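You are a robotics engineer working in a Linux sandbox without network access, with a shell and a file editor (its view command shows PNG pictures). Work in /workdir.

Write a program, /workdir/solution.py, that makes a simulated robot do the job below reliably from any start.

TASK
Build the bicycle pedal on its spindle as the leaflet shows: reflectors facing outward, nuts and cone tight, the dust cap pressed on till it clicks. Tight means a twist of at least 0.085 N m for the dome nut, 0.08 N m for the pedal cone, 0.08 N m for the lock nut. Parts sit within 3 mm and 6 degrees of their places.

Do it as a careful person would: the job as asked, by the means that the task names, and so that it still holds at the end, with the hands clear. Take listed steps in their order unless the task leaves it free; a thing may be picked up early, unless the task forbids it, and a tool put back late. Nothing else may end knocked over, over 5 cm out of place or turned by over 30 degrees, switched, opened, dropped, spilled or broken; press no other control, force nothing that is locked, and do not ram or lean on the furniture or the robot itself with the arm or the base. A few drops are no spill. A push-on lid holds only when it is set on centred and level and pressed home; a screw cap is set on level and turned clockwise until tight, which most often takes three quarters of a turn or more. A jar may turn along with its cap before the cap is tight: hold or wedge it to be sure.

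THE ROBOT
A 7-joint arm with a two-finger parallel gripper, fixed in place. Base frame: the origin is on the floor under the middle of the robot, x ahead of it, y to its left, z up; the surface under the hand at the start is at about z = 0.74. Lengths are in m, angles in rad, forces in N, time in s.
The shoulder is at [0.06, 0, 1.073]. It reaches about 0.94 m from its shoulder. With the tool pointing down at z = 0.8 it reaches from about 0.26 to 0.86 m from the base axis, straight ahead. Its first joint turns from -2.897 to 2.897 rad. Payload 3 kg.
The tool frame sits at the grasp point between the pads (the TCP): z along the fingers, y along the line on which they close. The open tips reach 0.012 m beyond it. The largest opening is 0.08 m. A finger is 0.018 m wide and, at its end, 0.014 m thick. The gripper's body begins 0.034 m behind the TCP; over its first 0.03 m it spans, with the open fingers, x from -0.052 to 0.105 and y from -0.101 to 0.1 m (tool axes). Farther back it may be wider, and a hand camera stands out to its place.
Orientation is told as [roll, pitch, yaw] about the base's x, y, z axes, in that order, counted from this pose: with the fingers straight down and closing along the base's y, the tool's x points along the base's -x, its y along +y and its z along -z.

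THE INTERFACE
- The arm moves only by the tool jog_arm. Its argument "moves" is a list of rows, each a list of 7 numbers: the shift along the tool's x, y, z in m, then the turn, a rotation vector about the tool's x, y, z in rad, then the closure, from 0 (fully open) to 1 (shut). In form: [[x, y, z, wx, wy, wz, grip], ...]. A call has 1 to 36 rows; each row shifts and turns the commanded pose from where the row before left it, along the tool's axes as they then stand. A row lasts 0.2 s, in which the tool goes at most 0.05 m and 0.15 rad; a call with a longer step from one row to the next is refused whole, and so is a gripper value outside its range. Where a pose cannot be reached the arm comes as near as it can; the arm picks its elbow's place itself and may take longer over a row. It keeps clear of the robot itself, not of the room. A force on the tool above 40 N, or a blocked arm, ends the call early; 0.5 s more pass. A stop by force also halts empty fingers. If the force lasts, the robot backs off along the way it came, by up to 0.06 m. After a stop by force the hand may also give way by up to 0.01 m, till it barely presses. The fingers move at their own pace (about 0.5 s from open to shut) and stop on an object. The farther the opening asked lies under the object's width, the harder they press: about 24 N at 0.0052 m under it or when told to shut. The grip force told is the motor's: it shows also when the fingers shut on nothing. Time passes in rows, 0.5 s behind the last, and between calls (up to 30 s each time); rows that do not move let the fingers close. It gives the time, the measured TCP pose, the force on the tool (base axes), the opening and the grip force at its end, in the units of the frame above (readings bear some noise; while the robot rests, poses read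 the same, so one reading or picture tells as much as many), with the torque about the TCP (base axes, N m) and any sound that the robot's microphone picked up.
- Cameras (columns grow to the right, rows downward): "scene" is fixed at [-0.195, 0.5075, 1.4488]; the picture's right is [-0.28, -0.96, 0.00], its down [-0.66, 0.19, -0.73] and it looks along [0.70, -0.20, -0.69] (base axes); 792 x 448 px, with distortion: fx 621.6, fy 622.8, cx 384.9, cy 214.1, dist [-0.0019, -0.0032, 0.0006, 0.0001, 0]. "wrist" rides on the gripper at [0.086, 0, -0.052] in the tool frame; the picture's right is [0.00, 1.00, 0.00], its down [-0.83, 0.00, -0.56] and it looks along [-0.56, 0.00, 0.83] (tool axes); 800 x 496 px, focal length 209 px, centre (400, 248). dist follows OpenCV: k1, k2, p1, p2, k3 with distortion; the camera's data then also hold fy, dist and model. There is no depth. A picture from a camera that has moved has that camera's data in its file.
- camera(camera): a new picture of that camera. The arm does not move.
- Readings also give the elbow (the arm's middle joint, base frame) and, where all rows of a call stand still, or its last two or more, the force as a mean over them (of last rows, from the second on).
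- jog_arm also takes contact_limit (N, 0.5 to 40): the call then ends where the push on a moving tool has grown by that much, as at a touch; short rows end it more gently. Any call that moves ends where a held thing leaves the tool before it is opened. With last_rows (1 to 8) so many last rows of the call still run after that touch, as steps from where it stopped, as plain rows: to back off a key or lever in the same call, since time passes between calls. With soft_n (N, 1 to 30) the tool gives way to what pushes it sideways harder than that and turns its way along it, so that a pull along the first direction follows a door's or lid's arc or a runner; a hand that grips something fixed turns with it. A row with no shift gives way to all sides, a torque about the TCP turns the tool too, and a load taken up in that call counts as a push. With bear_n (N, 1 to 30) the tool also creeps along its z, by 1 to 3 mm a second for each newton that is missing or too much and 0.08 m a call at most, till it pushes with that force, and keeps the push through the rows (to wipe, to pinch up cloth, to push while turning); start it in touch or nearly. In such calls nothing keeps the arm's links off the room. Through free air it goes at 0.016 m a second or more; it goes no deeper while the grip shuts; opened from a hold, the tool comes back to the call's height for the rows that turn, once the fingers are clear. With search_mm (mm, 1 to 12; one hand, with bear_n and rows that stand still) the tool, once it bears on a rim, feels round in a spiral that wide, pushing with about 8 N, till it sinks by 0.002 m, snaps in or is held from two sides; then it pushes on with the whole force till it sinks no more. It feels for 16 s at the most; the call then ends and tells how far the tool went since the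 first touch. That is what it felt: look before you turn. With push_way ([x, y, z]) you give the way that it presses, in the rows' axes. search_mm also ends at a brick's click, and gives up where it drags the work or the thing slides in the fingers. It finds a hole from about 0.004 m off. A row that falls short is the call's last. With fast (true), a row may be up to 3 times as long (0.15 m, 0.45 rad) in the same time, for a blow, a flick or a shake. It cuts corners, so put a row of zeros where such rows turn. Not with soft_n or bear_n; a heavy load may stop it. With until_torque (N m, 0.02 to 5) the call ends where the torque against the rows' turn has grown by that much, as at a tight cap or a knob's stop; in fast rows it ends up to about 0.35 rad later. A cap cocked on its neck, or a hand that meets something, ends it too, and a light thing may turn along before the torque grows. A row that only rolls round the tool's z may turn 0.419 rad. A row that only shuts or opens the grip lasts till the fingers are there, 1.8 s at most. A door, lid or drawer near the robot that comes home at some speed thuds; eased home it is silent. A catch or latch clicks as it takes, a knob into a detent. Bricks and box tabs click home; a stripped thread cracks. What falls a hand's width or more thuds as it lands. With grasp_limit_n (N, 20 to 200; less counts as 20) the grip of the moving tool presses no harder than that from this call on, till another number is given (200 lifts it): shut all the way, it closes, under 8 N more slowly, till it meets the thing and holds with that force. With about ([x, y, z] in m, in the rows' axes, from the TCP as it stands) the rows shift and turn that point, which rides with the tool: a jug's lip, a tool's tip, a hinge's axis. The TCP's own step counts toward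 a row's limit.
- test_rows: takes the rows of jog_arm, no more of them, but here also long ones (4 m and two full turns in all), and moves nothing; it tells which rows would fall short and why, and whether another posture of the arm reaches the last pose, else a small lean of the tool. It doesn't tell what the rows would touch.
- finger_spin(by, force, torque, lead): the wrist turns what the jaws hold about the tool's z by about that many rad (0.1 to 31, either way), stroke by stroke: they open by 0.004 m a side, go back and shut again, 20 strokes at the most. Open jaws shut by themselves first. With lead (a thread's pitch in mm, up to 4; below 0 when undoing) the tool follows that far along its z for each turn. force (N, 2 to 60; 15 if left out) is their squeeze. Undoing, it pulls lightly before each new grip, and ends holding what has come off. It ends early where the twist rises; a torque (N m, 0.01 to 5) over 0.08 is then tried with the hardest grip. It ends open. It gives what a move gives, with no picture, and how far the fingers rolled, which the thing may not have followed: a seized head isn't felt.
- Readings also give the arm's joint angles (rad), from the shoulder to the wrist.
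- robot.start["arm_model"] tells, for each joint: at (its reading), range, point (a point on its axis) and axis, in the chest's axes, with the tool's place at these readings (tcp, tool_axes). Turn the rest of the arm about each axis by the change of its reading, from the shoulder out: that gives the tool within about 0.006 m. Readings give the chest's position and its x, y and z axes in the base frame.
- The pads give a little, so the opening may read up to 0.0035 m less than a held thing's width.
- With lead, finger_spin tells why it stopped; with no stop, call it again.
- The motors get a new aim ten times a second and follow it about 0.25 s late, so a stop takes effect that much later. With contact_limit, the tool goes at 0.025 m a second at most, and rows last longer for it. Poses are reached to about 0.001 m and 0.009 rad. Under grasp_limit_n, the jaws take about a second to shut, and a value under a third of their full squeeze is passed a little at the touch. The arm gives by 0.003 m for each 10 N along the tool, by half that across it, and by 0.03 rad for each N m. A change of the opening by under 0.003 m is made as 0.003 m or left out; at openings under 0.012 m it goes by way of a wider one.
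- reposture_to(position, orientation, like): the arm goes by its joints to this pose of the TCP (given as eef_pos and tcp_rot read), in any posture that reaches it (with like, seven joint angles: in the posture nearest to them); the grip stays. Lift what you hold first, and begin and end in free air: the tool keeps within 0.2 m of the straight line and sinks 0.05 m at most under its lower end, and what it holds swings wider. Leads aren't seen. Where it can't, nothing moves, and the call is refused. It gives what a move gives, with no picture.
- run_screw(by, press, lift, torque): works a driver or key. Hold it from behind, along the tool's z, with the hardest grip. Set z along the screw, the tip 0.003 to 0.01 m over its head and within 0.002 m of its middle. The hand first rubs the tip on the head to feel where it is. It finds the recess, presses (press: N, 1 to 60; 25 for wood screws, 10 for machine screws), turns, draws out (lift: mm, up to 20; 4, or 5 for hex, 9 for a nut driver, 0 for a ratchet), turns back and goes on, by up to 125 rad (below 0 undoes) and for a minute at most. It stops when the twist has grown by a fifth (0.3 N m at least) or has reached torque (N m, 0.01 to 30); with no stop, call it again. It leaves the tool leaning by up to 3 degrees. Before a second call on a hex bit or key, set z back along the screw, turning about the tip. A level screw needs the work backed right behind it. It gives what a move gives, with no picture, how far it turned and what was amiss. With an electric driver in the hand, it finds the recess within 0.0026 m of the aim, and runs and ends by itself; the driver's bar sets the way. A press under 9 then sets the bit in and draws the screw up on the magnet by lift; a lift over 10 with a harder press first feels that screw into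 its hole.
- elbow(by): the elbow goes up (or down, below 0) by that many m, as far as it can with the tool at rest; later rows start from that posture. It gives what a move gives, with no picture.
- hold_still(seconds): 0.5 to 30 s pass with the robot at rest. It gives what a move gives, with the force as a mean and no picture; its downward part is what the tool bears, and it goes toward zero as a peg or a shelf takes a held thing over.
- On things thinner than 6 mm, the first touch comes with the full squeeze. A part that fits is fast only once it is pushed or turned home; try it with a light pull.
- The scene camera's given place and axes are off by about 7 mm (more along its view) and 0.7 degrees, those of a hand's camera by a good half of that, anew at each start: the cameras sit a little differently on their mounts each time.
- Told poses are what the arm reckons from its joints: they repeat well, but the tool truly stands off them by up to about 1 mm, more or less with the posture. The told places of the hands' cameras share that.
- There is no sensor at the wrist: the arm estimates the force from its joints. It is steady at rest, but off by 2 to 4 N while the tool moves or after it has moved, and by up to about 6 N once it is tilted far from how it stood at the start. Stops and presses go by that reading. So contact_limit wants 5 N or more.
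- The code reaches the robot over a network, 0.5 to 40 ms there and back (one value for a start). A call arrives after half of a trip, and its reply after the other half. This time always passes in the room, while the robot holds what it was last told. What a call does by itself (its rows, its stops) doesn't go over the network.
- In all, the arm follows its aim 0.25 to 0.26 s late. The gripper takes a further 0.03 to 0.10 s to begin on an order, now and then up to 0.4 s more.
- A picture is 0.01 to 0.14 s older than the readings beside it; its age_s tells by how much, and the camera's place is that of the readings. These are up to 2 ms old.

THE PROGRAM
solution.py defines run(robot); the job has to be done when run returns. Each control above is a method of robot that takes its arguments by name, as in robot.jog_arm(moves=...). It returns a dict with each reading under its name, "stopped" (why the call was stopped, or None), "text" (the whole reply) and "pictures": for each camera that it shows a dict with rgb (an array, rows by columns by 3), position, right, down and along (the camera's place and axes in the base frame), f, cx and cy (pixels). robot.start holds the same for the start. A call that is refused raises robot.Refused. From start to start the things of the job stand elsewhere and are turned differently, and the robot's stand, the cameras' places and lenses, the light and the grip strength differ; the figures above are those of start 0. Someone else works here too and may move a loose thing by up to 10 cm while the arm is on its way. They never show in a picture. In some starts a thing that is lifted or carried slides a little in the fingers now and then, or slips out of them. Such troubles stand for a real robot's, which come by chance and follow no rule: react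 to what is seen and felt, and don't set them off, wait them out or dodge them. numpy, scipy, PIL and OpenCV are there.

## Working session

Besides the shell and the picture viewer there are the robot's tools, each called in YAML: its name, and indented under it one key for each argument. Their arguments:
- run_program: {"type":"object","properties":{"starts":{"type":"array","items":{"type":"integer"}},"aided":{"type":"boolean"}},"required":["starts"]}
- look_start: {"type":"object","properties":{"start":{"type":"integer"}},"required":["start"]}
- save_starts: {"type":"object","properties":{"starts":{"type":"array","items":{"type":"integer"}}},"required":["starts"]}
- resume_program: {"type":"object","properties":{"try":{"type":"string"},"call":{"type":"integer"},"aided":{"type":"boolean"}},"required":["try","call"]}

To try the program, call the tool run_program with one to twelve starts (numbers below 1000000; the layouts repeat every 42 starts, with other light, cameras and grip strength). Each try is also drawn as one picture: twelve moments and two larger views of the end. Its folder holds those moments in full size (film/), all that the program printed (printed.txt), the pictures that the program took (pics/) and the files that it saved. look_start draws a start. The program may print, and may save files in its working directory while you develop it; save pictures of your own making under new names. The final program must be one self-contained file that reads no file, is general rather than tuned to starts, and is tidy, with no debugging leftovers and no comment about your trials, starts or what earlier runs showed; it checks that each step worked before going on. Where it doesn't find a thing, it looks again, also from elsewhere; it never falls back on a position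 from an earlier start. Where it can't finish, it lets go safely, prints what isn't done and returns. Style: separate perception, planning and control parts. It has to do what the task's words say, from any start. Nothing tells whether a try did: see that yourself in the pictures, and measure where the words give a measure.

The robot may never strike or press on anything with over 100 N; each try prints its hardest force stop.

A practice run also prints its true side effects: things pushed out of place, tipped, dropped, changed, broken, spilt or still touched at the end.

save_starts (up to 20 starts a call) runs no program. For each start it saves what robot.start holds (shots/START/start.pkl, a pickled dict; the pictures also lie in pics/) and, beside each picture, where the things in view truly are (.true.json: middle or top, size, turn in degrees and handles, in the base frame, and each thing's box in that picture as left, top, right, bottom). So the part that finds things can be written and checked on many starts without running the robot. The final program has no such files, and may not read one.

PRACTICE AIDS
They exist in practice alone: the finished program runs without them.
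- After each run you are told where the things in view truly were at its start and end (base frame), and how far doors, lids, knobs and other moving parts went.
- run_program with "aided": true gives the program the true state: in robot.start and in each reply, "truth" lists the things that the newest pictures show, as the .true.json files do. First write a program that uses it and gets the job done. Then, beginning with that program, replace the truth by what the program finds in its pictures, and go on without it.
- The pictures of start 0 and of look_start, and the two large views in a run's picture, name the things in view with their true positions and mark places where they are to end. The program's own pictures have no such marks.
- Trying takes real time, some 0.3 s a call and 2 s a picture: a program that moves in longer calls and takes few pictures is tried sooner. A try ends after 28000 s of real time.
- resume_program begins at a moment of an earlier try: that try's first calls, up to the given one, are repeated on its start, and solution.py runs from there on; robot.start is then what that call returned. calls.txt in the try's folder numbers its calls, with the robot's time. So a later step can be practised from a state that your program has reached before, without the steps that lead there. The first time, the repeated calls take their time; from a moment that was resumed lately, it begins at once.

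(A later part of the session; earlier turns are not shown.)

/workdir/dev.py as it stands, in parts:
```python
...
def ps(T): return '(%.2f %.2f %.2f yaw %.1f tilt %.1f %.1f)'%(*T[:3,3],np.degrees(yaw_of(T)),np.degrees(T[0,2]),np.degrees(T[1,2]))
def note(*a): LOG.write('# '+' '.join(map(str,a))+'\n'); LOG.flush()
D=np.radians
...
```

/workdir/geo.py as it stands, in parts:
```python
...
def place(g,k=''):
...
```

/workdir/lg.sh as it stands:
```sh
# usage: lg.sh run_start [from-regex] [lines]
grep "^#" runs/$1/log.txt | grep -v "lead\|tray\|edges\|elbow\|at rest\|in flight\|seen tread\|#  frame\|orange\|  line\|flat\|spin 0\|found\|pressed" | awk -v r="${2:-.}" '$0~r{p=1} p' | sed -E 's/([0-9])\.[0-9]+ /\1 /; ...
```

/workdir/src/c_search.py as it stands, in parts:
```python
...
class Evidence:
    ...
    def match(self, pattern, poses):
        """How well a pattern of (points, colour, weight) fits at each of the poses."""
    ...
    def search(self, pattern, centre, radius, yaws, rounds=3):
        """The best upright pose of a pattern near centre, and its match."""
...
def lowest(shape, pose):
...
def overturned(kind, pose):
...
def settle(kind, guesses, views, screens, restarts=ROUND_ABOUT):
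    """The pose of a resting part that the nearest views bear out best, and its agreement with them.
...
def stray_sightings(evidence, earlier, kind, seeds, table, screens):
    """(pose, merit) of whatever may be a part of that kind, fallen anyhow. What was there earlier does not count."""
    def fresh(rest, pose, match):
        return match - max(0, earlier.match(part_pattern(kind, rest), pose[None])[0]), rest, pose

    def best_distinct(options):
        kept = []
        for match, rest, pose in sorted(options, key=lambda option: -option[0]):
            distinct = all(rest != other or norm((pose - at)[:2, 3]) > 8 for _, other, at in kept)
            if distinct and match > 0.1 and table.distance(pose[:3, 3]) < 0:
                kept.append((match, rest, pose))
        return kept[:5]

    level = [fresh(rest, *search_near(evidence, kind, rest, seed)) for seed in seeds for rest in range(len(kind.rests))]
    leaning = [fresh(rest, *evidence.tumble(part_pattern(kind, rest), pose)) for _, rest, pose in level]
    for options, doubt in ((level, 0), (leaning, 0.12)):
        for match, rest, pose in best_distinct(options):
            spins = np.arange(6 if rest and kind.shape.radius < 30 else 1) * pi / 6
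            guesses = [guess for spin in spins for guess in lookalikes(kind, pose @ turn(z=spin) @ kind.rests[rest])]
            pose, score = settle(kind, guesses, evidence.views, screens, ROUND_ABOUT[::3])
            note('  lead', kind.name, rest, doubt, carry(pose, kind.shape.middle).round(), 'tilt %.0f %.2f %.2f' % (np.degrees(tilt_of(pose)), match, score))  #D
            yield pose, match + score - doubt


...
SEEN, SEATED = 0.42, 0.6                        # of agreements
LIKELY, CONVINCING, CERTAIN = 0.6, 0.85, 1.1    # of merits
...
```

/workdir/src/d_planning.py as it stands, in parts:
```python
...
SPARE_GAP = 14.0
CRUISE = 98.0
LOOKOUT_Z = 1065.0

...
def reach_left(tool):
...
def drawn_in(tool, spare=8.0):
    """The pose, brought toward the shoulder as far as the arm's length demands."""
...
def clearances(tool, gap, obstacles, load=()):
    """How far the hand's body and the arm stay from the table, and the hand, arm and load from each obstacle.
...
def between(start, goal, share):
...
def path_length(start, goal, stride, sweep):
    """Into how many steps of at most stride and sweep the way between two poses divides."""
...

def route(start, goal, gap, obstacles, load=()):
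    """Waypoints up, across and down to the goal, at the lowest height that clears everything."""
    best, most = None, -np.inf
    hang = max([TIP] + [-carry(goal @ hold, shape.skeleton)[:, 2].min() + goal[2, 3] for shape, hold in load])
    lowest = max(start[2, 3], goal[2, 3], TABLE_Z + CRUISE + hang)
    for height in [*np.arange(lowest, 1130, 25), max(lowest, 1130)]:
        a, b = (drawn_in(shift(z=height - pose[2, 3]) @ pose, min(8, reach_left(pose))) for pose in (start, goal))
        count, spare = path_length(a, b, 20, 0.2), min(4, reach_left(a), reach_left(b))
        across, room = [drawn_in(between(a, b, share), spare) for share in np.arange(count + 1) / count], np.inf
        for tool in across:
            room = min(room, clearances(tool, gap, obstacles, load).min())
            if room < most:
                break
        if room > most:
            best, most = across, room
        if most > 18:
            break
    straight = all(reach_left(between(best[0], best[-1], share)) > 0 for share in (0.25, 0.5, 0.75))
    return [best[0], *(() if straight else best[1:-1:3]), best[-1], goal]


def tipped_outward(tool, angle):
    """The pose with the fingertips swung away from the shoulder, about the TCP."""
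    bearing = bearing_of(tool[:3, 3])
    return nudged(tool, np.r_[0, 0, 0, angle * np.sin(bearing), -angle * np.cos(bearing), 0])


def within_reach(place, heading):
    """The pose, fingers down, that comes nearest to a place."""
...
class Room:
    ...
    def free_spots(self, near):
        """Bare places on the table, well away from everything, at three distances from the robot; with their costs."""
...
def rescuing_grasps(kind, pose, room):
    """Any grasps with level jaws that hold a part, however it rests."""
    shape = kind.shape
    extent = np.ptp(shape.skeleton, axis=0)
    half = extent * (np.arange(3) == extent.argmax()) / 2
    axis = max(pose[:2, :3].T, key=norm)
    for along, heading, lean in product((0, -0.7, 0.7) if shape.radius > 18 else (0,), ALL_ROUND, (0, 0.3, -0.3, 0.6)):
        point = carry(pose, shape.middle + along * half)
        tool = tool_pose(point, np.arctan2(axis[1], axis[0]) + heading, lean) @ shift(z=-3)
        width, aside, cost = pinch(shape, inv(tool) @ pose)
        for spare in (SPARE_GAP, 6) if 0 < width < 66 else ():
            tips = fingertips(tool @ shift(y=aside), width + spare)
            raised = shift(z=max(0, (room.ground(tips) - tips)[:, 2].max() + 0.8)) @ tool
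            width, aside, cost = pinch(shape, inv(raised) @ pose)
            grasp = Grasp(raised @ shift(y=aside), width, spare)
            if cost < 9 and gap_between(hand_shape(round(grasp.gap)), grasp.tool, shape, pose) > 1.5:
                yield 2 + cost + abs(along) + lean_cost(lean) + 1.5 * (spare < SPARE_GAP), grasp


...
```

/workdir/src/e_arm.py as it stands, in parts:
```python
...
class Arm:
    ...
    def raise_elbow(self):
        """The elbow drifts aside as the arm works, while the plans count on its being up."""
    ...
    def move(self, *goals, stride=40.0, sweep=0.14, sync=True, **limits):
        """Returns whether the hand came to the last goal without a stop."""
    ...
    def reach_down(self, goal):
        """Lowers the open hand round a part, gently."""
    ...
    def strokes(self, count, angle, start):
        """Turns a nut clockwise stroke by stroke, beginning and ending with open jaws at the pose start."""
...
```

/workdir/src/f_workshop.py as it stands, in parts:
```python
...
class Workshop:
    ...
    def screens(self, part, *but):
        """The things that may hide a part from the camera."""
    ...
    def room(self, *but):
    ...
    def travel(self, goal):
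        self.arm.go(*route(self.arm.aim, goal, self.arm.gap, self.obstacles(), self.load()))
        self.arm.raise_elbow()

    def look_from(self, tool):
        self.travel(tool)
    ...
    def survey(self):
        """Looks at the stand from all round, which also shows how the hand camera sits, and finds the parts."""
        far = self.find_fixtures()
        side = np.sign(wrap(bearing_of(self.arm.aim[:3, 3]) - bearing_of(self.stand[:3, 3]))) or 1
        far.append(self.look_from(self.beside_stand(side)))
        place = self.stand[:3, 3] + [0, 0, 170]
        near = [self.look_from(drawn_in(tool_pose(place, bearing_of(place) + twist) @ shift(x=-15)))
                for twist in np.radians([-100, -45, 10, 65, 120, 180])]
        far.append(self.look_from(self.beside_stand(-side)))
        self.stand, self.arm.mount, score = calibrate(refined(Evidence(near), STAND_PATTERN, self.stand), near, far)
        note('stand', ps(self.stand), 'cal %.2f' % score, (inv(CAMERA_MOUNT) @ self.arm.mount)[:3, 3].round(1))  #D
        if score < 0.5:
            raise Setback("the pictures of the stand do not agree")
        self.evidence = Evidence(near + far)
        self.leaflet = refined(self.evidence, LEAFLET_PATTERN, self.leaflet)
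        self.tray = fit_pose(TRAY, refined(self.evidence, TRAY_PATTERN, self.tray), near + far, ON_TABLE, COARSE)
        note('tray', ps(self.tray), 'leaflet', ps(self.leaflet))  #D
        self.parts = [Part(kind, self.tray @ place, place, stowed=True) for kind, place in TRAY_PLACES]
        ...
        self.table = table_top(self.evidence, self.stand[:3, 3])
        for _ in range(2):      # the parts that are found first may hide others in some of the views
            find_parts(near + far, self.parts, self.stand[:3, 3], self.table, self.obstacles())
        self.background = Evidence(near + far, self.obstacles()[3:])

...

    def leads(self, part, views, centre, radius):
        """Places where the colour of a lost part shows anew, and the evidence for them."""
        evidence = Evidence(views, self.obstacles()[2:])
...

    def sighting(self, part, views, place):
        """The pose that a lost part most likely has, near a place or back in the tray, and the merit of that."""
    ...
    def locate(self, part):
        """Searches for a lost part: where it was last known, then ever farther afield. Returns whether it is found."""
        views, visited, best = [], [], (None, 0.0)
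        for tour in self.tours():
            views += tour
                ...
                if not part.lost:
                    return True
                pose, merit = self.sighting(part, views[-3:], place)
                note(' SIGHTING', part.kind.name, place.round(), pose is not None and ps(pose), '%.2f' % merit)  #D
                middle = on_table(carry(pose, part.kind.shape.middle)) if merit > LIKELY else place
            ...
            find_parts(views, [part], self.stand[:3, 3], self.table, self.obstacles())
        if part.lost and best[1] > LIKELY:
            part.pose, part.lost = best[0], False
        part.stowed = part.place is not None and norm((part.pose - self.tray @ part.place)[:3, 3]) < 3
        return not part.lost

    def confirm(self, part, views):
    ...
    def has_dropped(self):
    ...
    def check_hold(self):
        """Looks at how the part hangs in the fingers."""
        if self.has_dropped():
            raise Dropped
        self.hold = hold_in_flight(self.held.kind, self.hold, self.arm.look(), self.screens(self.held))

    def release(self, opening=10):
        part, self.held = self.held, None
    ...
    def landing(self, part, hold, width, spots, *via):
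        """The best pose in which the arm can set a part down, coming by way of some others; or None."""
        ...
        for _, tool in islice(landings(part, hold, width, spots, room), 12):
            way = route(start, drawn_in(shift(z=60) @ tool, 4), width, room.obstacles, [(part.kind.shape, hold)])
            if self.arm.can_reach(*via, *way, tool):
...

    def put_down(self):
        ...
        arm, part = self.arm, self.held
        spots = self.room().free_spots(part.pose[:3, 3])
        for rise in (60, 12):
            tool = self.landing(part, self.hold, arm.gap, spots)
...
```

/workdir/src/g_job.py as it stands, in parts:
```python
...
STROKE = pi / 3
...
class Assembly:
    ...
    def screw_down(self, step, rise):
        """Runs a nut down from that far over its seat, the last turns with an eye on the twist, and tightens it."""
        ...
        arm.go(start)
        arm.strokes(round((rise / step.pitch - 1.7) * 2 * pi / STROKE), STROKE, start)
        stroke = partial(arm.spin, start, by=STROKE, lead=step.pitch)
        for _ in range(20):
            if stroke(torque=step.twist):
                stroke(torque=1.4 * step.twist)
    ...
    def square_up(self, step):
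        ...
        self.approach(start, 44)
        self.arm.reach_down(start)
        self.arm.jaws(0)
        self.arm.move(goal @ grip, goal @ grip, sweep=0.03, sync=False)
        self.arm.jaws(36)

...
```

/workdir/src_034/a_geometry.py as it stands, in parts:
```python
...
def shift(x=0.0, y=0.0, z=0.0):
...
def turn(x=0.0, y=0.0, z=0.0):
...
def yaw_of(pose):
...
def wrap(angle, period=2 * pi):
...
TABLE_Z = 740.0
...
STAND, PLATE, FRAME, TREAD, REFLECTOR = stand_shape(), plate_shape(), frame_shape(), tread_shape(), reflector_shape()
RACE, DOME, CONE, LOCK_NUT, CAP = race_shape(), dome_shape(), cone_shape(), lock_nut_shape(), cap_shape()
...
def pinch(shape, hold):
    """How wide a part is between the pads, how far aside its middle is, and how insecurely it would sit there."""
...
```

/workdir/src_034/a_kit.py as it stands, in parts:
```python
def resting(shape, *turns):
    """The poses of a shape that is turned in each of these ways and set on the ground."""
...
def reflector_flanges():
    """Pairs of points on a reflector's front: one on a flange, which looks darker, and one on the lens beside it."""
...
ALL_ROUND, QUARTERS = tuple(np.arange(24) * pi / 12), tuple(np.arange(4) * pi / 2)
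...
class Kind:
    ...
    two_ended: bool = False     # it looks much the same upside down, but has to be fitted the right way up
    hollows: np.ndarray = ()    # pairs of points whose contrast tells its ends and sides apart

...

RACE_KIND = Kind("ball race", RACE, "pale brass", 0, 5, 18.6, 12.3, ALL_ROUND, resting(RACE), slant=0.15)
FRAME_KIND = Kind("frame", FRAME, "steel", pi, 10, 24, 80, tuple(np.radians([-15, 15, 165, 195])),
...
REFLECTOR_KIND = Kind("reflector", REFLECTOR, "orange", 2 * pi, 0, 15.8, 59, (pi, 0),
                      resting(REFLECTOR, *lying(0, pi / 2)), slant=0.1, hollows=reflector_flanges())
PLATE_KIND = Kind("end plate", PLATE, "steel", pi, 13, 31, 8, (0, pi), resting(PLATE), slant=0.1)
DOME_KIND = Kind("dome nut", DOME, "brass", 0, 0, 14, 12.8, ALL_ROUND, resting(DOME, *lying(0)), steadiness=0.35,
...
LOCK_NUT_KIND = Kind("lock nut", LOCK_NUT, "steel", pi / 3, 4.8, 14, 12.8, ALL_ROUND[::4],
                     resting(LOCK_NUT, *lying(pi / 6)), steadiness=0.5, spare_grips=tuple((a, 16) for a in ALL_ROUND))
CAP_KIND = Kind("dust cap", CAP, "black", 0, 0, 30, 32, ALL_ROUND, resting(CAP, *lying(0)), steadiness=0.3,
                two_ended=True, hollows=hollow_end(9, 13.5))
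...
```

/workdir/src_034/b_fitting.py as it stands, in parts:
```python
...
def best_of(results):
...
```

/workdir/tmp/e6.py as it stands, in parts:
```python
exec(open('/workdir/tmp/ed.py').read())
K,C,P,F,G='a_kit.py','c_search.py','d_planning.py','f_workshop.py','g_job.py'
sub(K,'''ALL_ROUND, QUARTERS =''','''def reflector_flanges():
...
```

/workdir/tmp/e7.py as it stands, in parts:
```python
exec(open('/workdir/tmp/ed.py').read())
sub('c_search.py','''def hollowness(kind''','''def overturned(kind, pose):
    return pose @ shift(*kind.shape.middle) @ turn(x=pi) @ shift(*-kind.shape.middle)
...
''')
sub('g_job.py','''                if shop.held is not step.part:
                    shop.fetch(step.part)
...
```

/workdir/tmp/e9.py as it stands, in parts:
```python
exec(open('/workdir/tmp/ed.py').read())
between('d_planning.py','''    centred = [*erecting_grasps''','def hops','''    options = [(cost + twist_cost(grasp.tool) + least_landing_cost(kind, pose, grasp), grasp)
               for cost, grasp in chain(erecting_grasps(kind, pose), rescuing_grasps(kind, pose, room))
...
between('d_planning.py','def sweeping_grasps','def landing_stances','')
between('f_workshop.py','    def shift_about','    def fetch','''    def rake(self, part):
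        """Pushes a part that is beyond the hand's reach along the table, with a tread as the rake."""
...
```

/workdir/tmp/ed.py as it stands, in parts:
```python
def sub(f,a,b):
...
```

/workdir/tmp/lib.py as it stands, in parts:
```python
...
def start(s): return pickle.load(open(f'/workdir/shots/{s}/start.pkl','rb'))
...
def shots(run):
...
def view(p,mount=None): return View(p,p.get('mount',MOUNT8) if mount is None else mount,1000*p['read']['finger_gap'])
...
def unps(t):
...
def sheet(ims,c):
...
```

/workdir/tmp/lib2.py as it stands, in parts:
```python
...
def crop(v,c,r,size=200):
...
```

```bash
cd /workdir && grep "^#" runs/035_start33/log.txt | awk '/INJECTED|SETBACK/{p=1} p' | grep -v "tray\|edges\|elbow\|at rest\|in flight\|seen tread\|#  frame\|orange\|  line\|flat\|found" | sed -E 's/([0-9])\.[0-9]+ /\1 /; s/([0-9])\.[0-9][0-9] /\1 /; s/^# *//' | cut -c1-100 | awk '/STEP tread/{n++} n>=1' | head -48; grep "found" runs/035_start33/log.txt | tail -8 | cut -c1-70; python3 tmp/tr.py 035_start33 "dust cap" | cut -c1-400;  python3 tmp/tr.py 035_start33 "tread" | cut -c1-900
```

```text
STEP tread
confirm tread (100 502 739.99 yaw 116.6 tilt 0.0 0.0) moved 0.6 0.78
confirm tread (100 502 739.98 yaw 116.6 tilt 0.0 0.0) moved 0.2 0.75
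took tread gap 22 lean 0 twist 31 hold (0 0.10 -69.94 yaw -0.1 tilt -0.2 -0.1)
INJECTED tread 5 [159. 598. 992.]
SETBACK the part has left the fingers [159. 598. 992.]
lead tread 1 0 [ 82. 714. 752.] tilt 92 0 0.25
lead tread 1 0 [102. 713. 752.] tilt 90 0 0.18
lead tread 0 0 [106. 714. 774.] tilt 180 0 0.32
lead tread 0 0 [ 87. 674. 774.] tilt 180 0 0.19
lead tread 0 0 [ 61. 709. 774.] tilt 180 0 0.22
lead tread 1 0 [ 96. 721. 737.] tilt 147 0 0.41
lead tread 0 0 [ 95. 678. 768.] tilt 153 0 0.24
lead tread 0 0 [108. 710. 758.] tilt 129 0 0.28
lead tread 0 0 [ 63. 709. 761.] tilt 155 0 0.25
lead tread 1 0 [227. 653. 785.] tilt 73 0 0.23
SIGHTING tread [159. 598. 740.] (112 712 764.97 yaw -118.4 tilt -26.8 16.4) 0.96
lead tread 0 0 [108. 714. 774.] tilt 0 0 0.18
lead tread 0 0 [ 64. 709. 774.] tilt 180 0 0.23
lead tread 1 0 [ 96. 697. 752.] tilt 96 0 0.55
lead tread 1 0 [ 86. 711. 753.] tilt 89 0 0.36
lead tread 0 0 [ 86. 674. 774.] tilt 0 0 0.16
lead tread 0 0 [108. 715. 758.] tilt 7 0 0.19
lead tread 1 0 [103. 716. 745.] tilt 9 0 0.28
lead tread 0 0 [ 67. 705. 760.] tilt 10 0 0.19
lead tread 0 0 [ 84. 672. 747.] tilt 165 0 0.29
lead tread 1 0 [100. 695. 752.] tilt 98 0 0.40
SIGHTING tread [ 96. 721. 740.] (81 666 755.54 yaw 152.8 tilt 26.0 50.7) 0.96
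SIGHTING tread [179. 378. 740.] False 0.00
confirm tread (81 666 755.54 yaw 152.8 tilt 26.0 50.7) moved 0.0 0.00
SETBACK the tread is not where it was [107. 718. 850.]
lead tread 0 0 [106. 712. 774.] tilt 180 0 0.24
lead tread 0 0 [ 67. 706. 774.] tilt 180 0 0.23
lead tread 1 0 [ 84. 713. 755.] tilt 91 0 0.31
lead tread 1 0 [102. 693. 751.] tilt 94 0 0.38
lead tread 1 0 [ 93. 728. 752.] tilt 90 0 0.24
lead tread 1 0 [104. 717. 746.] tilt 160 0 0.30
lead tread 0 0 [106. 714. 751.] tilt 174 0 0.30
lead tread 1 0 [106. 714. 741.] tilt 174 0 0.41
lead tread 0 0 [ 63. 706. 762.] tilt 11 0 0.26
lead tread 0 0 [ 93. 674. 773.] tilt 158 0 0.26
SIGHTING tread [ 82. 666. 740.] (104 718 774.70 yaw -118.0 tilt 2.4 -5.6) 0.88
SIGHTING tread [332. 330. 740.] False 0.00
confirm tread (103 709 707.22 yaw 150.9 tilt 0.2 3.7) moved 68.1 0.25
SETBACK the tread is not where it was [106. 717. 850.]
lead tread 0 0 [110. 714. 774.] tilt 0 0 0.19
lead tread 0 0 [ 61. 709. 774.] tilt 180 0 0.22
lead tread 1 0 [ 96. 697. 751.] tilt 98 0 0.54
# found lock nut (145.89 456.61 740.00 yaw 59.0 tilt -0.0 -0.0) 1.46
# found dome nut (561.71 558.45 740.01 yaw 0.0 tilt 0.0 0.0) 1.38
# found cone (463.64 571.67 740.00 yaw -0.0 tilt 0.0 -0.0) 1.23
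# found tread (100.35 502.80 739.99 yaw 116.7 tilt 0.0 0.0) 1.21
# found tread (291.52 744.47 739.98 yaw 67.6 tilt -0.0 -0.0) 1.14
# found dust cap (85.33 693.07 740.00 yaw -0.0 tilt -0.0 0.0) 1.08
# found dome nut (317.66 781.57 739.99 yaw -0.0 tilt -0.0 0.0) 1.29
# found frame (243.85 370.28 739.99 yaw 35.1 tilt -0.0 0.0) 1.00
0 t4 3 (86, 693, 757) tilt 0 yaw 86.0 | 82 t486 276 (63, 707, 757) tilt 0 yaw 80.0 | 
0 t4 3 (100, 505, 774) tilt 0 yaw 117.0 | 0 t4 3 (292, 746, 774) tilt 0 yaw 68.0 | 43 t253 129 (-62, 730, 834) tilt 0 yaw 159.0 | 44 t266 141 (-64, 731, 774) tilt 0 yaw 160.0 | 82 t486 276 (96, 696, 752) tilt 90 yaw -28.0 | 
```

View /workdir/start0/pics/000_scene.png

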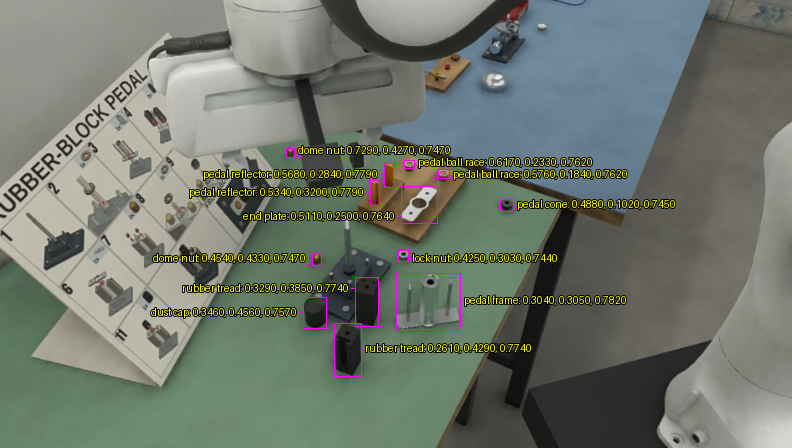

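```bash
cd /workdir && sh lg.sh 035_start11 "." 400 | grep -v "^seen\|^felt" | awk '{print NR": "$0}' | cut -c1-105 > tmp/l11.txt; grep -n "SETBACK\|INJECT\|STEP" tmp/l11.txt | cut -d: -f2- | cut -c1-90
```

```text
8: SETBACK the hand does not come down to the part [456. 548. 763.]
19: SETBACK the jaws closed to 0 mm on the lock nut [426. 759. 755.]
26: STEP lower ball race
31: STEP frame
35: INJECTED frame 0 [411. 378. 921.]
36: SETBACK the part has left the fingers [411. 378. 921.]
42: STEP tread
47: STEP tread
75: SETBACK the tread sticks 82 mm over its seat [417. 584. 935.]
81: STEP reflector
86: INJECTED reflector 7 [398. 614. 968.]
87: SETBACK the part has left the fingers [398. 614. 968.]
101: SETBACK the reflector is not where it was [425. 377. 825.]
106: SETBACK the part has left the fingers [430. 372. 850.]
136: SETBACK the reflector does not come to rest upright [470. 320. 860.]
169: STEP reflector
173: SETBACK the part has left the fingers [423. 579. 933.]
190: STEP end plate
195: STEP dome nut
200: STEP dome nut
205: STEP upper ball race
210: STEP cone
215: STEP lock nut
219: INJECTED lock nut 6 [372. 619. 932.]
220: SETBACK the part has left the fingers [372. 619. 932.]
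228: STEP dust cap
```

```bash
cd /workdir && sed -n '1,25p;47,80p' tmp/l11.txt | cut -c1-100 | grep -v "lowered" ; sed -n '47,80p' tmp/l11.txt | grep lowered | awk 'NR%4==1' | cut -c1-70; python3 tmp/tr.py 035_start11 "lock" 0 70| cut -c1-700
```

```text
1: stand (395 605 740 yaw 134.9 tilt -0.0 0.0) cal 0.61 [ 2.9 -2.1 -2. ]
2: confirm frame (361 516 740 yaw 136.0 tilt -0.0 0.0) moved 0.5 0.69
3: confirm frame (361 516 740 yaw 136.0 tilt 0.0 0.0) moved 0.0 0.68
4: took frame gap 23 lean -0 twist 31 hold (-1 -0.05 -72 yaw 45.1 tilt 0.1 -0.2)
5: put down frame (410 379 739 yaw 152.6 tilt 0.3 0.3) lean -0
6: confirm dome nut (456 549 740 yaw 0.0 tilt -0.0 -0.0) moved 1.0 0.60
7: confirm dome nut (456 549 740 yaw 0.0 tilt -0.0 -0.0) moved 0.2 0.63
8: SETBACK the hand does not come down to the part [456. 548. 763.]
9: confirm dome nut (456 549 740 yaw 0.0 tilt 0.0 -0.0) moved 0.7 0.66
10: confirm dome nut (456 549 740 yaw 0.0 tilt 0.0 -0.0) moved 0.7 0.64
11: took dome nut gap 12 lean -15 twist 111 hold (6 -0.16 -13 yaw -164.8 tilt -14.9 -0.1)
12: put down dome nut (78 720 740 yaw 13.2 tilt -0.1 0.1) lean -15
13: confirm dome nut (298 783 740 yaw -0.0 tilt 0.0 -0.0) moved 0.1 0.78
14: confirm dome nut (298 783 740 yaw -0.0 tilt 0.0 -0.0) moved 0.2 0.75
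15: took dome nut gap 13 lean 10 twist 17 hold (-1 -0.41 -14 yaw -90.1 tilt 9.9 0.1)
16: put down dome nut (230 581 740 yaw -16.2 tilt -0.3 -0.1) lean 10
17: confirm lock nut (427 759 739 yaw 57.6 tilt -0.0 0.0) moved 1.3 0.79
18: confirm lock nut (427 759 739 yaw 58.3 tilt -0.0 0.0) moved 0.0 0.46
19: SETBACK the jaws closed to 0 mm on the lock nut [426. 759. 755.]
20: SIGHTING lock nut [427. 760. 740.] (370 792 740 yaw -0.8 tilt -0.0 0.0) 1.59
21: SIGHTING lock nut [370. 793. 740.] (369 793 739 yaw 60.6 tilt 0.0 0.0) 1.57
22: confirm lock nut (369 793 739 yaw 60.0 tilt 0.0 0.0) moved 0.2 0.77
23: confirm lock nut (369 792 739 yaw 60.0 tilt 0.0 0.0) moved 0.2 0.64
24: took lock nut gap 13 lean 20 twist -9 hold (-5 -0.18 -14 yaw 5.2 tilt 19.6 -0.1)
25: put down lock nut (280 669 739 yaw 106.9 tilt 0.1 -0.1) lean 20
47: STEP tread
48: confirm tread (505 588 739 yaw 160.4 tilt -0.0 0.0) moved 0.5 0.71
49: confirm tread (505 589 739 yaw 160.1 tilt -0.0 0.0) moved 0.5 0.59
50: took tread gap 22 lean 0 twist 107 hold (-0 -0.37 -69 yaw 1.0 tilt -0.1 -0.0)
75: SETBACK the tread sticks 82 mm over its seat [417. 584. 935.]
76: put down tread (408 379 740 yaw -12.1 tilt 0.1 0.2) lean 0
77: confirm tread (412 379 740 yaw -13.1 tilt 0.0 0.0) moved 3.6 0.74
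78: confirm tread (412 379 739 yaw -13.4 tilt 0.0 0.0) moved 0.2 0.62
79: took tread gap 22 lean 0 twist 119 hold (1 0.00 -70 yaw -179.2 tilt -0.3 -0.4)
51: lowered to [ 1  0 81.75] [-1.5  0.1  0.9] True
55: lowered to [ 0  0 81.86] [-0.1  0.2  1.8] True
59: lowered to [ 2  0 81.88] [0.6 1.5 1.3] True
63: lowered to [-0 -0 81.6 ] [-0.8  1.6  0.8] True
67: lowered to [ 2 -1 81.87] [0.6 1.  0.2] True
71: lowered to [-0  0 81.67] [-1.5  0.3  0.1] True
80: lowered to [ 0  0 -0.18] [0. 2. 0.] False
0 t4 3 (426, 760, 744) tilt 0 yaw 118.0 | 26 t170 108 (372, 792, 744) tilt 0 yaw 120.0 | 27 t184 115 (368, 794, 744) tilt 0 yaw 121.0 | 36 t246 146 (279, 672, 804) tilt 0 yaw 163.0 | 37 t260 156 (279, 672, 744) tilt 0 yaw 163.0 | 
```

```bash
cd /workdir && sed -n '81,168p' tmp/l11.txt | grep -v "lowered\|seen" | grep -v "confirm" | cut -c1-100; python3 tmp/tr.py 035_start11 "reflector" 70 200| cut -c1-1500
```

```text
81: STEP reflector
82: SQUARE 13.5
85: took reflector gap 15 lean 1 twist 88 hold (-0 -0.02 -59 yaw -2.2 tilt -0.2 -0.2)
86: INJECTED reflector 7 [398. 614. 968.]
87: SETBACK the part has left the fingers [398. 614. 968.]
88: SIGHTING reflector [399. 615. 740.] (509 546 741 yaw -104.5 tilt -42.5 38.4) 1.49
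89: SIGHTING reflector [487. 566. 740.] (508 546 741 yaw 111.6 tilt -42.6 38.3) 1.43
92: took reflector gap 14 lean -10 twist -97 hold (49 -0.71 -4 yaw 179.2 tilt -56.4 0.4)
93: put down reflector (374 413 741 yaw -119.6 tilt 41.9 -39.1) lean -9
96: took reflector gap 14 lean -50 twist -90 hold (-22 -0.06 -47 yaw -179.9 tilt 36.8 -0.4)
97: put down reflector (423 377 739 yaw 167.5 tilt -0.4 -0.5) lean 40
98: SIGHTING reflector [424. 377. 740.] (426 375 740 yaw 137.7 tilt -0.3 -0.3) 1.15
101: SETBACK the reflector is not where it was [425. 377. 825.]
102: SIGHTING reflector [425. 377. 740.] (423 377 798 yaw 167.0 tilt -0.9 -0.4) 1.34
105: took reflector gap 15 lean 41 twist 122 hold (10 -0.34 2 yaw -1.9 tilt -36.4 0.8)
106: SETBACK the part has left the fingers [430. 372. 850.]
107: SIGHTING reflector [426. 380. 740.] (417 402 744 yaw -91.4 tilt -1.4 57.3) 1.35
110: took reflector gap 14 lean -0 twist 40 hold (-50 0.31 -8 yaw 29.9 tilt 57.3 -0.7)
111: put down reflector (446 345 744 yaw -116.6 tilt -41.7 39.3) lean -0
114: took reflector gap 15 lean -50 twist 89 hold (-24 -0.01 -45 yaw -0.1 tilt 36.7 -0.2)
115: put down reflector (481 303 744 yaw -27.1 tilt -37.3 43.4) lean -44
118: took reflector gap 15 lean -49 twist 89 hold (-24 -0.12 -46 yaw -0.7 tilt 37.2 -0.3)
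119: put down reflector (515 301 745 yaw -5.5 tilt -53.0 21.8) lean -44
122: took reflector gap 15 lean -50 twist 120 hold (-24 -0.25 -45 yaw -0.5 tilt 36.9 -0.1)
123: put down reflector (514 302 746 yaw -21.1 tilt -53.1 21.5) lean -44
126: took reflector gap 15 lean -49 twist 120 hold (-24 -0.36 -45 yaw -0.2 tilt 37.3 0.0)
127: put down reflector (515 302 745 yaw -3.7 tilt -53.2 21.3) lean -44
130: took reflector gap 15 lean -50 twist 120 hold (-24 0.46 -45 yaw -0.4 tilt 37.4 -0.9)
131: put down reflector (514 301 745 yaw -6.7 tilt -52.8 22.2) lean -44
134: took reflector gap 15 lean -49 twist 119 hold (-24 -0.12 -45 yaw -0.2 tilt 37.4 -0.4)
135: put down reflector (514 301 745 yaw -7.2 tilt -53.1 21.6) lean -44
136: SETBACK the reflector does not come to rest upright [470. 320. 860.]
139: took reflector gap 15 lean -50 twist 120 hold (-24 0.43 -44 yaw -0.4 tilt 37.4 -1.0)
140: put down reflector (513 301 745 yaw -8.0 tilt -52.8 22.2) lean -43
143: took reflector gap 15 lean -50 twist 119 hold (-24 1.02 -45 yaw -0.0 tilt 37.4 -1.8)
144: put down reflector (514 300 745 yaw -63.9 tilt -52.6 22.8) lean -43
147: took reflector gap 15 lean -50 twist 119 hold (-24 1.09 -45 yaw 0.5 tilt 37.2 -1.6)
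148: put down reflector (514 301 745 yaw -97.4 tilt -52.7 22.4) lean -44
151: took reflector gap 15 lean -50 twist 119 hold (-23 0.17 -45 yaw 0.7 tilt 36.6 -0.3)
152: put down reflector (467 331 739 yaw 98.1 tilt 0.4 0.1) lean 39
153: SIGHTING reflector [468. 332. 740.] (469 330 798 yaw 99.7 tilt 0.1 0.1) 1.29
156: took reflector gap 15 lean 41 twist 63 hold (10 -0.12 1 yaw 2.4 tilt -36.8 -0.0)
157: put down reflector (462 322 748 yaw -108.3 tilt 52.9 -21.9) lean -49
160: took reflector gap 15 lean -50 twist -57 hold (-24 0.36 -45 yaw -0.0 tilt 37.0 -0.9)
161: put down reflector (467 332 739 yaw 97.4 tilt 1.0 0.0) lean 40
162: SIGHTING reflector [468. 333. 740.] (471 329 740 yaw 126.6 tilt 0.3 -0.0) 1.10
163: SIGHTING reflector [ -3. 984. 740.] (542 532 749 yaw 136.0 tilt 0.0 0.0) 0.00
167: took reflector gap 15 lean 1 twist 59 hold (-0 0.16 -59 yaw -2.3 tilt -0.2 -0.5)
70 t461 272 (542, 536, 779) tilt 0 yaw 136.0 | 70 t461 272 (578, 501, 779) tilt 0 yaw -44.0 | 103 t700 434 (486, 567, 743) tilt 90 yaw -132.0 | 117 t814 478 (397, 393, 803) tilt 90 yaw -76.0 | 118 t832 490 (395, 394, 743) tilt 90 yaw 137.0 | 121 t846 500 (421, 378, 829) tilt 180 yaw 168.0 | 122 t857 509 (421, 379, 770) tilt 179 yaw 168.0 | 135 t952 553 (416, 433, 743) tilt 90 yaw 24.0 | 143 t1000 579 (423, 368, 803) tilt 90 yaw 172.0 | 144 t1013 591 (423, 367, 743) tilt 90 yaw 156.0 | 147 t1026 600 (447, 352, 830) tilt 180 yaw 101.0 | 148 t1031 604 (462, 327, 804) tilt 96 yaw 131.0 | 149 t1042 615 (462, 326, 743) tilt 90 yaw -49.0 | 152 t1055 624 (468, 333, 829) tilt 180 yaw 98.0 | 153 t1062 628 (489, 313, 805) tilt 95 yaw 158.0 | 154 t1073 639 (488, 313, 743) tilt 90 yaw 158.0 | 195 t1332 832 (468, 333, 769) tilt 180 yaw 99.0 | 
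```

```bash
cd /workdir && grep "in flight" runs/035_start11/log.txt | sed -n '32,46p' | cut -c1-110; python3 - <<'E'
exec(open('/workdir/tmp/lib2.py').read())
S=shots('035_start11'); ims=[]
for i in (113,114,118,119,144,145,149,150,122,123,195,196):
    ts=[t for t in S[i]['truth'] if 'reflector' in t['name'] and not (540<t['centre'][0]*1000<580)]
    if not ts: continue
    v=view(S[i]); ims.append(crop(v,1000*np.array(ts[0]['centre']),36,300))
sheet(ims,4)
E
```

```text
#   in flight: change [ 1.74  0.25 -2.16] [-0.   5.9  0.5] 0.73 0.68 <- 0.57
#   in flight: change [-0.12 -0.24 -0.29] [ 0.   0.5 -0.4] 0.90 0.89 <- 0.73
#   in flight: change [ 0.9   0.21 -1.67] [-0.   5.4  0.3] 0.79 0.74 <- 0.57
#   in flight: change [ 0.61 -0.25 -0.75] [ 0.   0.7 -0.4] 0.85 0.85 <- 0.74
#   in flight: change [ 0.91  0.18 -1.71] [-0.   5.7  0.3] 0.79 0.74 <- 0.53
#   in flight: change [ 0.64 -0.33 -0.67] [ 0.   0.5 -0.6] 0.89 0.89 <- 0.72
#   in flight: change [ 0.73  0.32 -1.48] [-0.   5.3  0.5] 0.82 0.77 <- 0.50
#   in flight: change [ 0.53 -0.27 -0.5 ] [ 0.   0.5 -0.5] 0.88 0.88 <- 0.77
#   in flight: change [ 0.81  0.19 -1.66] [-0.   5.8  0.4] 0.82 0.76 <- 0.54
#   in flight: change [ 0.63 -0.26 -0.69] [ 0.1  0.8 -0.4] 0.87 0.87 <- 0.75
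#   in flight: change [ 0.76  0.18 -1.53] [-0.   5.5  0.2] 0.82 0.76 <- 0.55
#   in flight: change [ 0.67 -0.27 -0.69] [ 0.   0.7 -0.5] 0.88 0.88 <- 0.75
#   in flight: change [ 0.97  0.09 -1.86] [-0.   6.   0.1] 0.86 0.80 <- 0.59
#   in flight: change [ 0.61 -0.25 -0.61] [ 0.1  0.6 -0.4] 0.88 0.88 <- 0.76
#   in flight: change [ 1.06  0.06 -1.92] [-0.   6.  -0.1] 0.82 0.72 <- 0.56
```

View /workdir/tmp/m1.png

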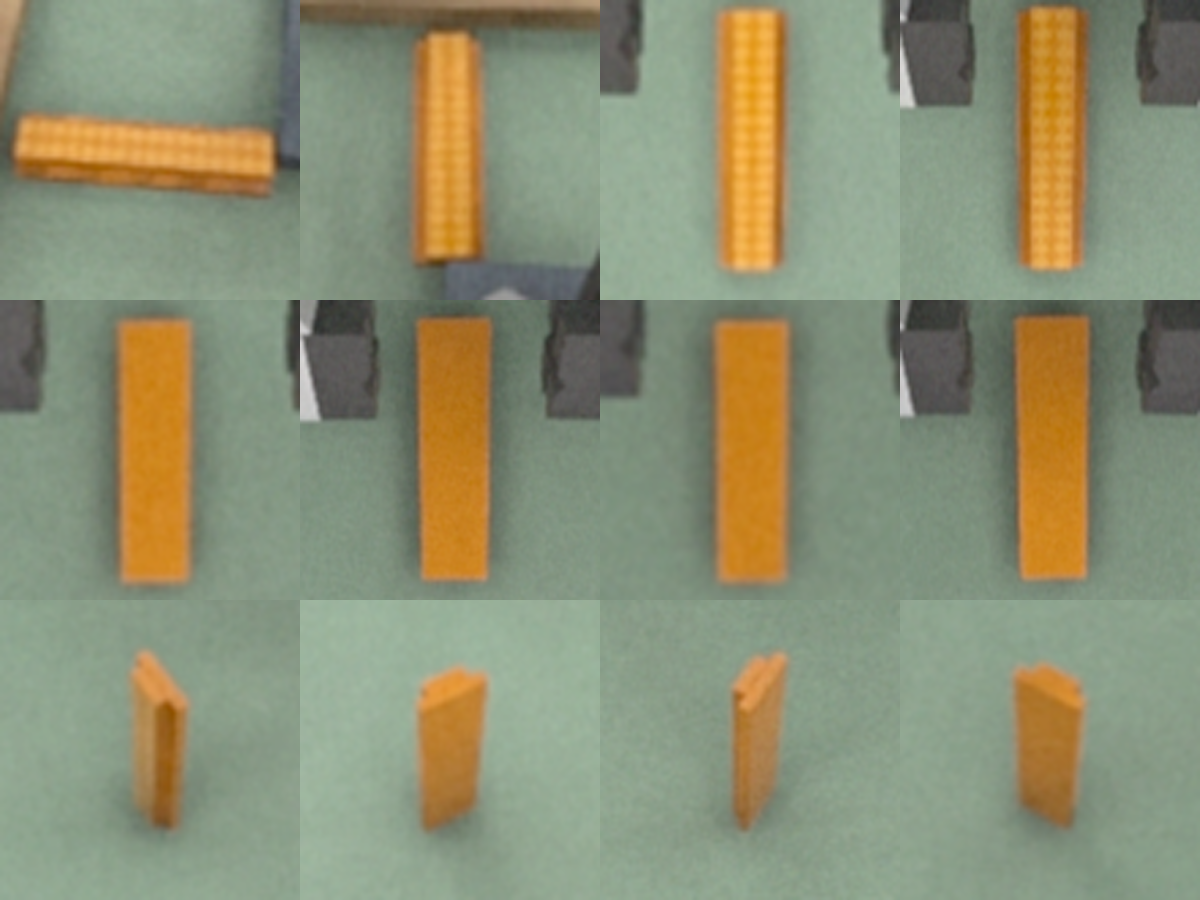

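```bash
cd /workdir && cat > tmp/b1.py <<'E'
exec(open('/workdir/tmp/lib2.py').read())
import collections
def inspections(pattern):
  for d in sorted(glob.glob('/workdir/runs/'+pattern)):
    run=d.split('/')[-1]
    try: S=shots(run)
    except Exception: continue
    L=open(d+'/log.txt').read().split('\n'); stand=None; recent=[]; step=None; done=[]
    for j,l in enumerate(L):
        m=re.match(r'# stand (\(.*?\))',l)
        if m: stand=unps(m[1])
        if l.startswith('# STEP'): done.append(l[7:])
        m=re.search(r'camera wrist shot (\d+)',l)
        if m: recent.append(int(m[1]))
        if re.search('took|in flight|confirm|SIGHT|lead',l): recent=[]
        m=re.match(r'#  frame (\(.*?\))',l)
        if m:
            frame=stand@unps(m[1]); tr=[]
            for l2 in L[j+1:j+6]:
                m2=re.match(r'#  seen tread (\(.*?\)) (.*)',l2)
                if m2: tr.append((unps(m2[1]),float(m2[2])))
            if S[recent[-1]]['truth']: yield run,S,recent[-4:],stand,frame,tr[:2],list(done)
            recent=[]
def truth_yaw(S,idx,place):
    for i in idx[::-1]:
        for t in S[i]['truth']:
            if 'tread' in t['name'] and norm(1000*np.array(t['centre'][:2])-place[:2])<8: return t['yaw']
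if __name__=='__main__':
  E=collections.defaultdict(list)
  for run,S,idx,stand,frame,tr,done in inspections('03[2-5]_start*'):
    for k,(rel,sc) in enumerate(tr):
        pose=frame@turn(z=pi*k)@shift(28,0,3.1)@rel; y=truth_yaw(S,idx,pose[:3,3])
        if y is None: continue
        e=np.degrees(wrap(yaw_of(pose)-D(y))); ph='plate' if 'end plate' in done[:-1] else 'open'
        E[ph,len(idx),done[-1] if ph=='plate' else ''].append(e)
  for k,e in sorted(E.items()): e=np.abs(e); print(k,len(e),'med %.1f p90 %.1f max %.1f n>2.5: %d'%(np.median(e),np.percentile(e,90),e.max(),(e>2.5).sum()))
E
python3 tmp/b1.py
```

```text
('open', 2, '') 219 med 0.3 p90 0.7 max 1.9 n>2.5: 0
('open', 3, '') 104 med 0.2 p90 0.5 max 0.7 n>2.5: 0
('open', 4, '') 4 med 0.1 p90 0.3 max 0.3 n>2.5: 0
('plate', 2, 'cone') 42 med 0.5 p90 1.2 max 1.8 n>2.5: 0
('plate', 2, 'dome nut') 102 med 0.4 p90 1.1 max 5.6 n>2.5: 3
('plate', 2, 'dust cap') 80 med 0.5 p90 0.9 max 1.6 n>2.5: 0
('plate', 2, 'lock nut') 88 med 0.4 p90 0.9 max 3.3 n>2.5: 1
('plate', 2, 'upper ball race') 52 med 0.4 p90 1.2 max 2.5 n>2.5: 1
('plate', 3, 'lock nut') 4 med 0.5 p90 1.1 max 1.3 n>2.5: 0
```

```bash
cd /workdir && cp -r src src_035 && cat > tmp/e1.py <<'E'
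exec(open('/workdir/tmp/ed.py').read())
between('d_planning.py','def route(','def tipped_outward(','''def route(start, goal, gap, obstacles, load=()):
    """Waypoints across and down to the goal. A load is kept low, so that it cannot fall far, till it has to climb."""
    def waypoint(share, height):
        tool = between(start, goal, share)
        return drawn_in(shift(z=height - tool[2, 3]) @ tool, min(4, reach_left(start), reach_left(goal)))

    def clear_height(share, least):
        options = []
        for height in np.arange(least, max(least + 1, CEILING), 15):
            tool = waypoint(share, height)
            over_table = [lowest(shape, tool @ hold) - TABLE_Z - MARGIN for shape, hold in load]
            options.append((height, min(*clearances(tool, gap, obstacles, load), *over_table, MARGIN)))
            if options[-1][1] == MARGIN:
                break
        return best_of(options)[0]

    heights = [max(start[2, 3], TABLE_Z + 66) if load else max(start[2, 3], goal[2, 3], TABLE_Z + 110)]
    shares = np.linspace(0, 1, 1 + path_length(start, shift(z=(start - goal)[2, 3]) @ goal, 20, 0.2))
    for share in shares:
        heights.append(clear_height(share, heights[-1]))
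    heights = [*heights[2:], max(heights[-1], goal[2, 3])]     # each climb is made one waypoint early
    tools = [waypoint(share, height) for share, height in zip(shares, heights)]
    corners = [tool for before, tool, after in zip(tools, tools[1:], tools[2:])
               if norm((before + after - 2 * tool)[:3, 3]) > 1 or reach_left(tool) < 6]
    return [tools[0], *corners, tools[-1], goal]


''')
sub('d_planning.py','''CRUISE = 98.0
LOOKOUT_Z = 1065.0''','''MARGIN = 18.0
LOOKOUT_Z, CEILING = 1065.0, 1135.0''')
sub('d_planning.py','''        width, aside, cost = pinch(shape, inv(tool) @ pose)
        for spare in (SPARE_GAP, 6) if 0 < width < 66 else ():
''','''        width, aside, cost = pinch(shape, inv(tool) @ pose)
        in_hollow = kind is CAP_KIND and abs(tool[:3, 1] @ pose[:3, 2]) > 0.5      # it would stay on the finger
        for spare in (SPARE_GAP, 6) if 0 < width < 66 and not in_hollow else ():
''')
sub('a_kit.py','''    hollows: np.ndarray = ()    #''','''    reversible: bool = False    # it looks just the same upside down
    hollows: np.ndarray = ()    #''')
sub('a_kit.py','''resting(RACE), slant=0.15)''','''resting(RACE), slant=0.15,
                 reversible=True)''')
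sub('a_kit.py','''slant=0.1, hollows=reflector_flanges())''','''slant=0.1, reversible=True, hollows=reflector_flanges())''')
sub('a_kit.py','''resting(PLATE), slant=0.1)''','''resting(PLATE), slant=0.1, reversible=True)''')
sub('a_kit.py','''steadiness=0.5, spare_grips=tuple((a, 16) for a in ALL_ROUND))''','''steadiness=0.5, reversible=True,
                     spare_grips=tuple((a, 16) for a in ALL_ROUND))''')
sub('c_search.py','''            yield pose, match + score - doubt
''','''            yield overturned(kind, pose) if kind.reversible and pose[2, 2] < 0 else pose, match + score - doubt
''')
sub('f_workshop.py','''        self.arm.raise_elbow()

''','''        if self.has_dropped():
            raise Dropped
        self.arm.raise_elbow()

''')
sub('f_workshop.py','''    def leads(self''','''    def check_neighbours(self, views, place):
        """A falling part may knock others. Returns the loose parts round a place that are no longer where they were."""
        near = [part for part in self.parts if not (part.lost or part.stowed or part.fitted or part is self.held)
                and norm((part.pose[:3, 3] - place)[:2]) < 130]
        for part in near:
            pose, score = settle(part.kind, [part.pose], views, self.screens(part))
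            note(' neighbour', part.kind.name, 'moved %.1f %.2f' % (norm((pose - part.pose)[:3, 3]), score))  #D
            part.pose, part.lost = pose if score > SEEN else part.pose, 0 < score <= SEEN
        return [part for part in near if part.lost]

    def leads(self''')
sub('f_workshop.py','''        views, visited, best = [], [], (None, 0.0)
''','''        views, visited, knocked, best = [], [], [], (None, 0.0)
''')
sub('f_workshop.py','''                    return True
                pose, merit''','''                    return True
                knocked += [(other, views[-3:]) for other in self.check_neighbours(views[-3:], place)]
                pose, merit''')
sub('f_workshop.py','''        if part.lost and best[1] > LIKELY:
            part.pose, part.lost = best[0], False
        part.stowed = part.place is not None and norm((part.pose - self.tray @ part.place)[:3, 3]) < 3
        return not part.lost
''','''        self.accept(part, *best)
        for other, near in knocked:
            self.accept(other, *self.sighting(other, near, other.pose[:3, 3]))
        return not part.lost

    def accept(self, part, pose, merit):
        if part.lost and merit > LIKELY:
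            part.pose, part.lost = pose, False
            part.stowed = part.place is not None and norm((pose - self.tray @ part.place)[:3, 3]) < 3
            note(' accept', part.kind.name, ps(pose), '%.2f' % merit)  #D
''')
between('f_workshop.py','''        spots = self.room().free_spots(part.pose[:3, 3])
        for rise in''','''        for _ in range(2):
            arm.move(shift(z=-0.5)''','''        tool = self.landing(part, self.hold, arm.gap, self.room().free_spots(part.pose[:3, 3]))
        tool = self.taken_with.tool if tool is None else tool
        self.travel(drawn_in(shift(z=15) @ tool, 4))
''')
sub('f_workshop.py','''drawn_in(shift(z=60) @ tool, 4), width''','''drawn_in(shift(z=15) @ tool, 4), width''')
sub('g_job.py','''        arm.strokes(round((rise / step.pitch - 1.7) * 2 * pi / STROKE), STROKE, start)''','''        arm.strokes(round((rise / step.pitch - 2.3) * 2 * pi / STROKE), STROKE, start)''')
sub('g_job.py','''        for _ in range(20):
            if stroke(''','''        for _ in range(24):
            if stroke(''')
sub('g_job.py','''            self.arm.reach_down(start)
            self.screw_down(step, min(rise, step.stop))''','''            self.arm.reach_down(start)
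            if rise < 1:    # the twist of a nut that is tight already does not rise, so it is eased first
                self.arm.strokes(3, -STROKE, start @ turn(z=STROKE))
            self.screw_down(step, min(rise, step.stop))''')
E
cat tmp/ed.py; python3 tmp/e1.py && grep -n "CRUISE" src/*.py
```

```text
def sub(f,a,b):
    f='/workdir/src/'+f; s=open(f).read(); assert s.count(a)==1,(f,a,s.count(a)); open(f,'w').write(s.replace(a,b))
def between(f,a,b,new):
    f='/workdir/src/'+f; s=open(f).read(); assert s.count(a)==1,(f,a,s.count(a)); i=s.index(a); j=s.index(b,i) if b else len(s); open(f,'w').write(s[:i]+new+s[j:])
```

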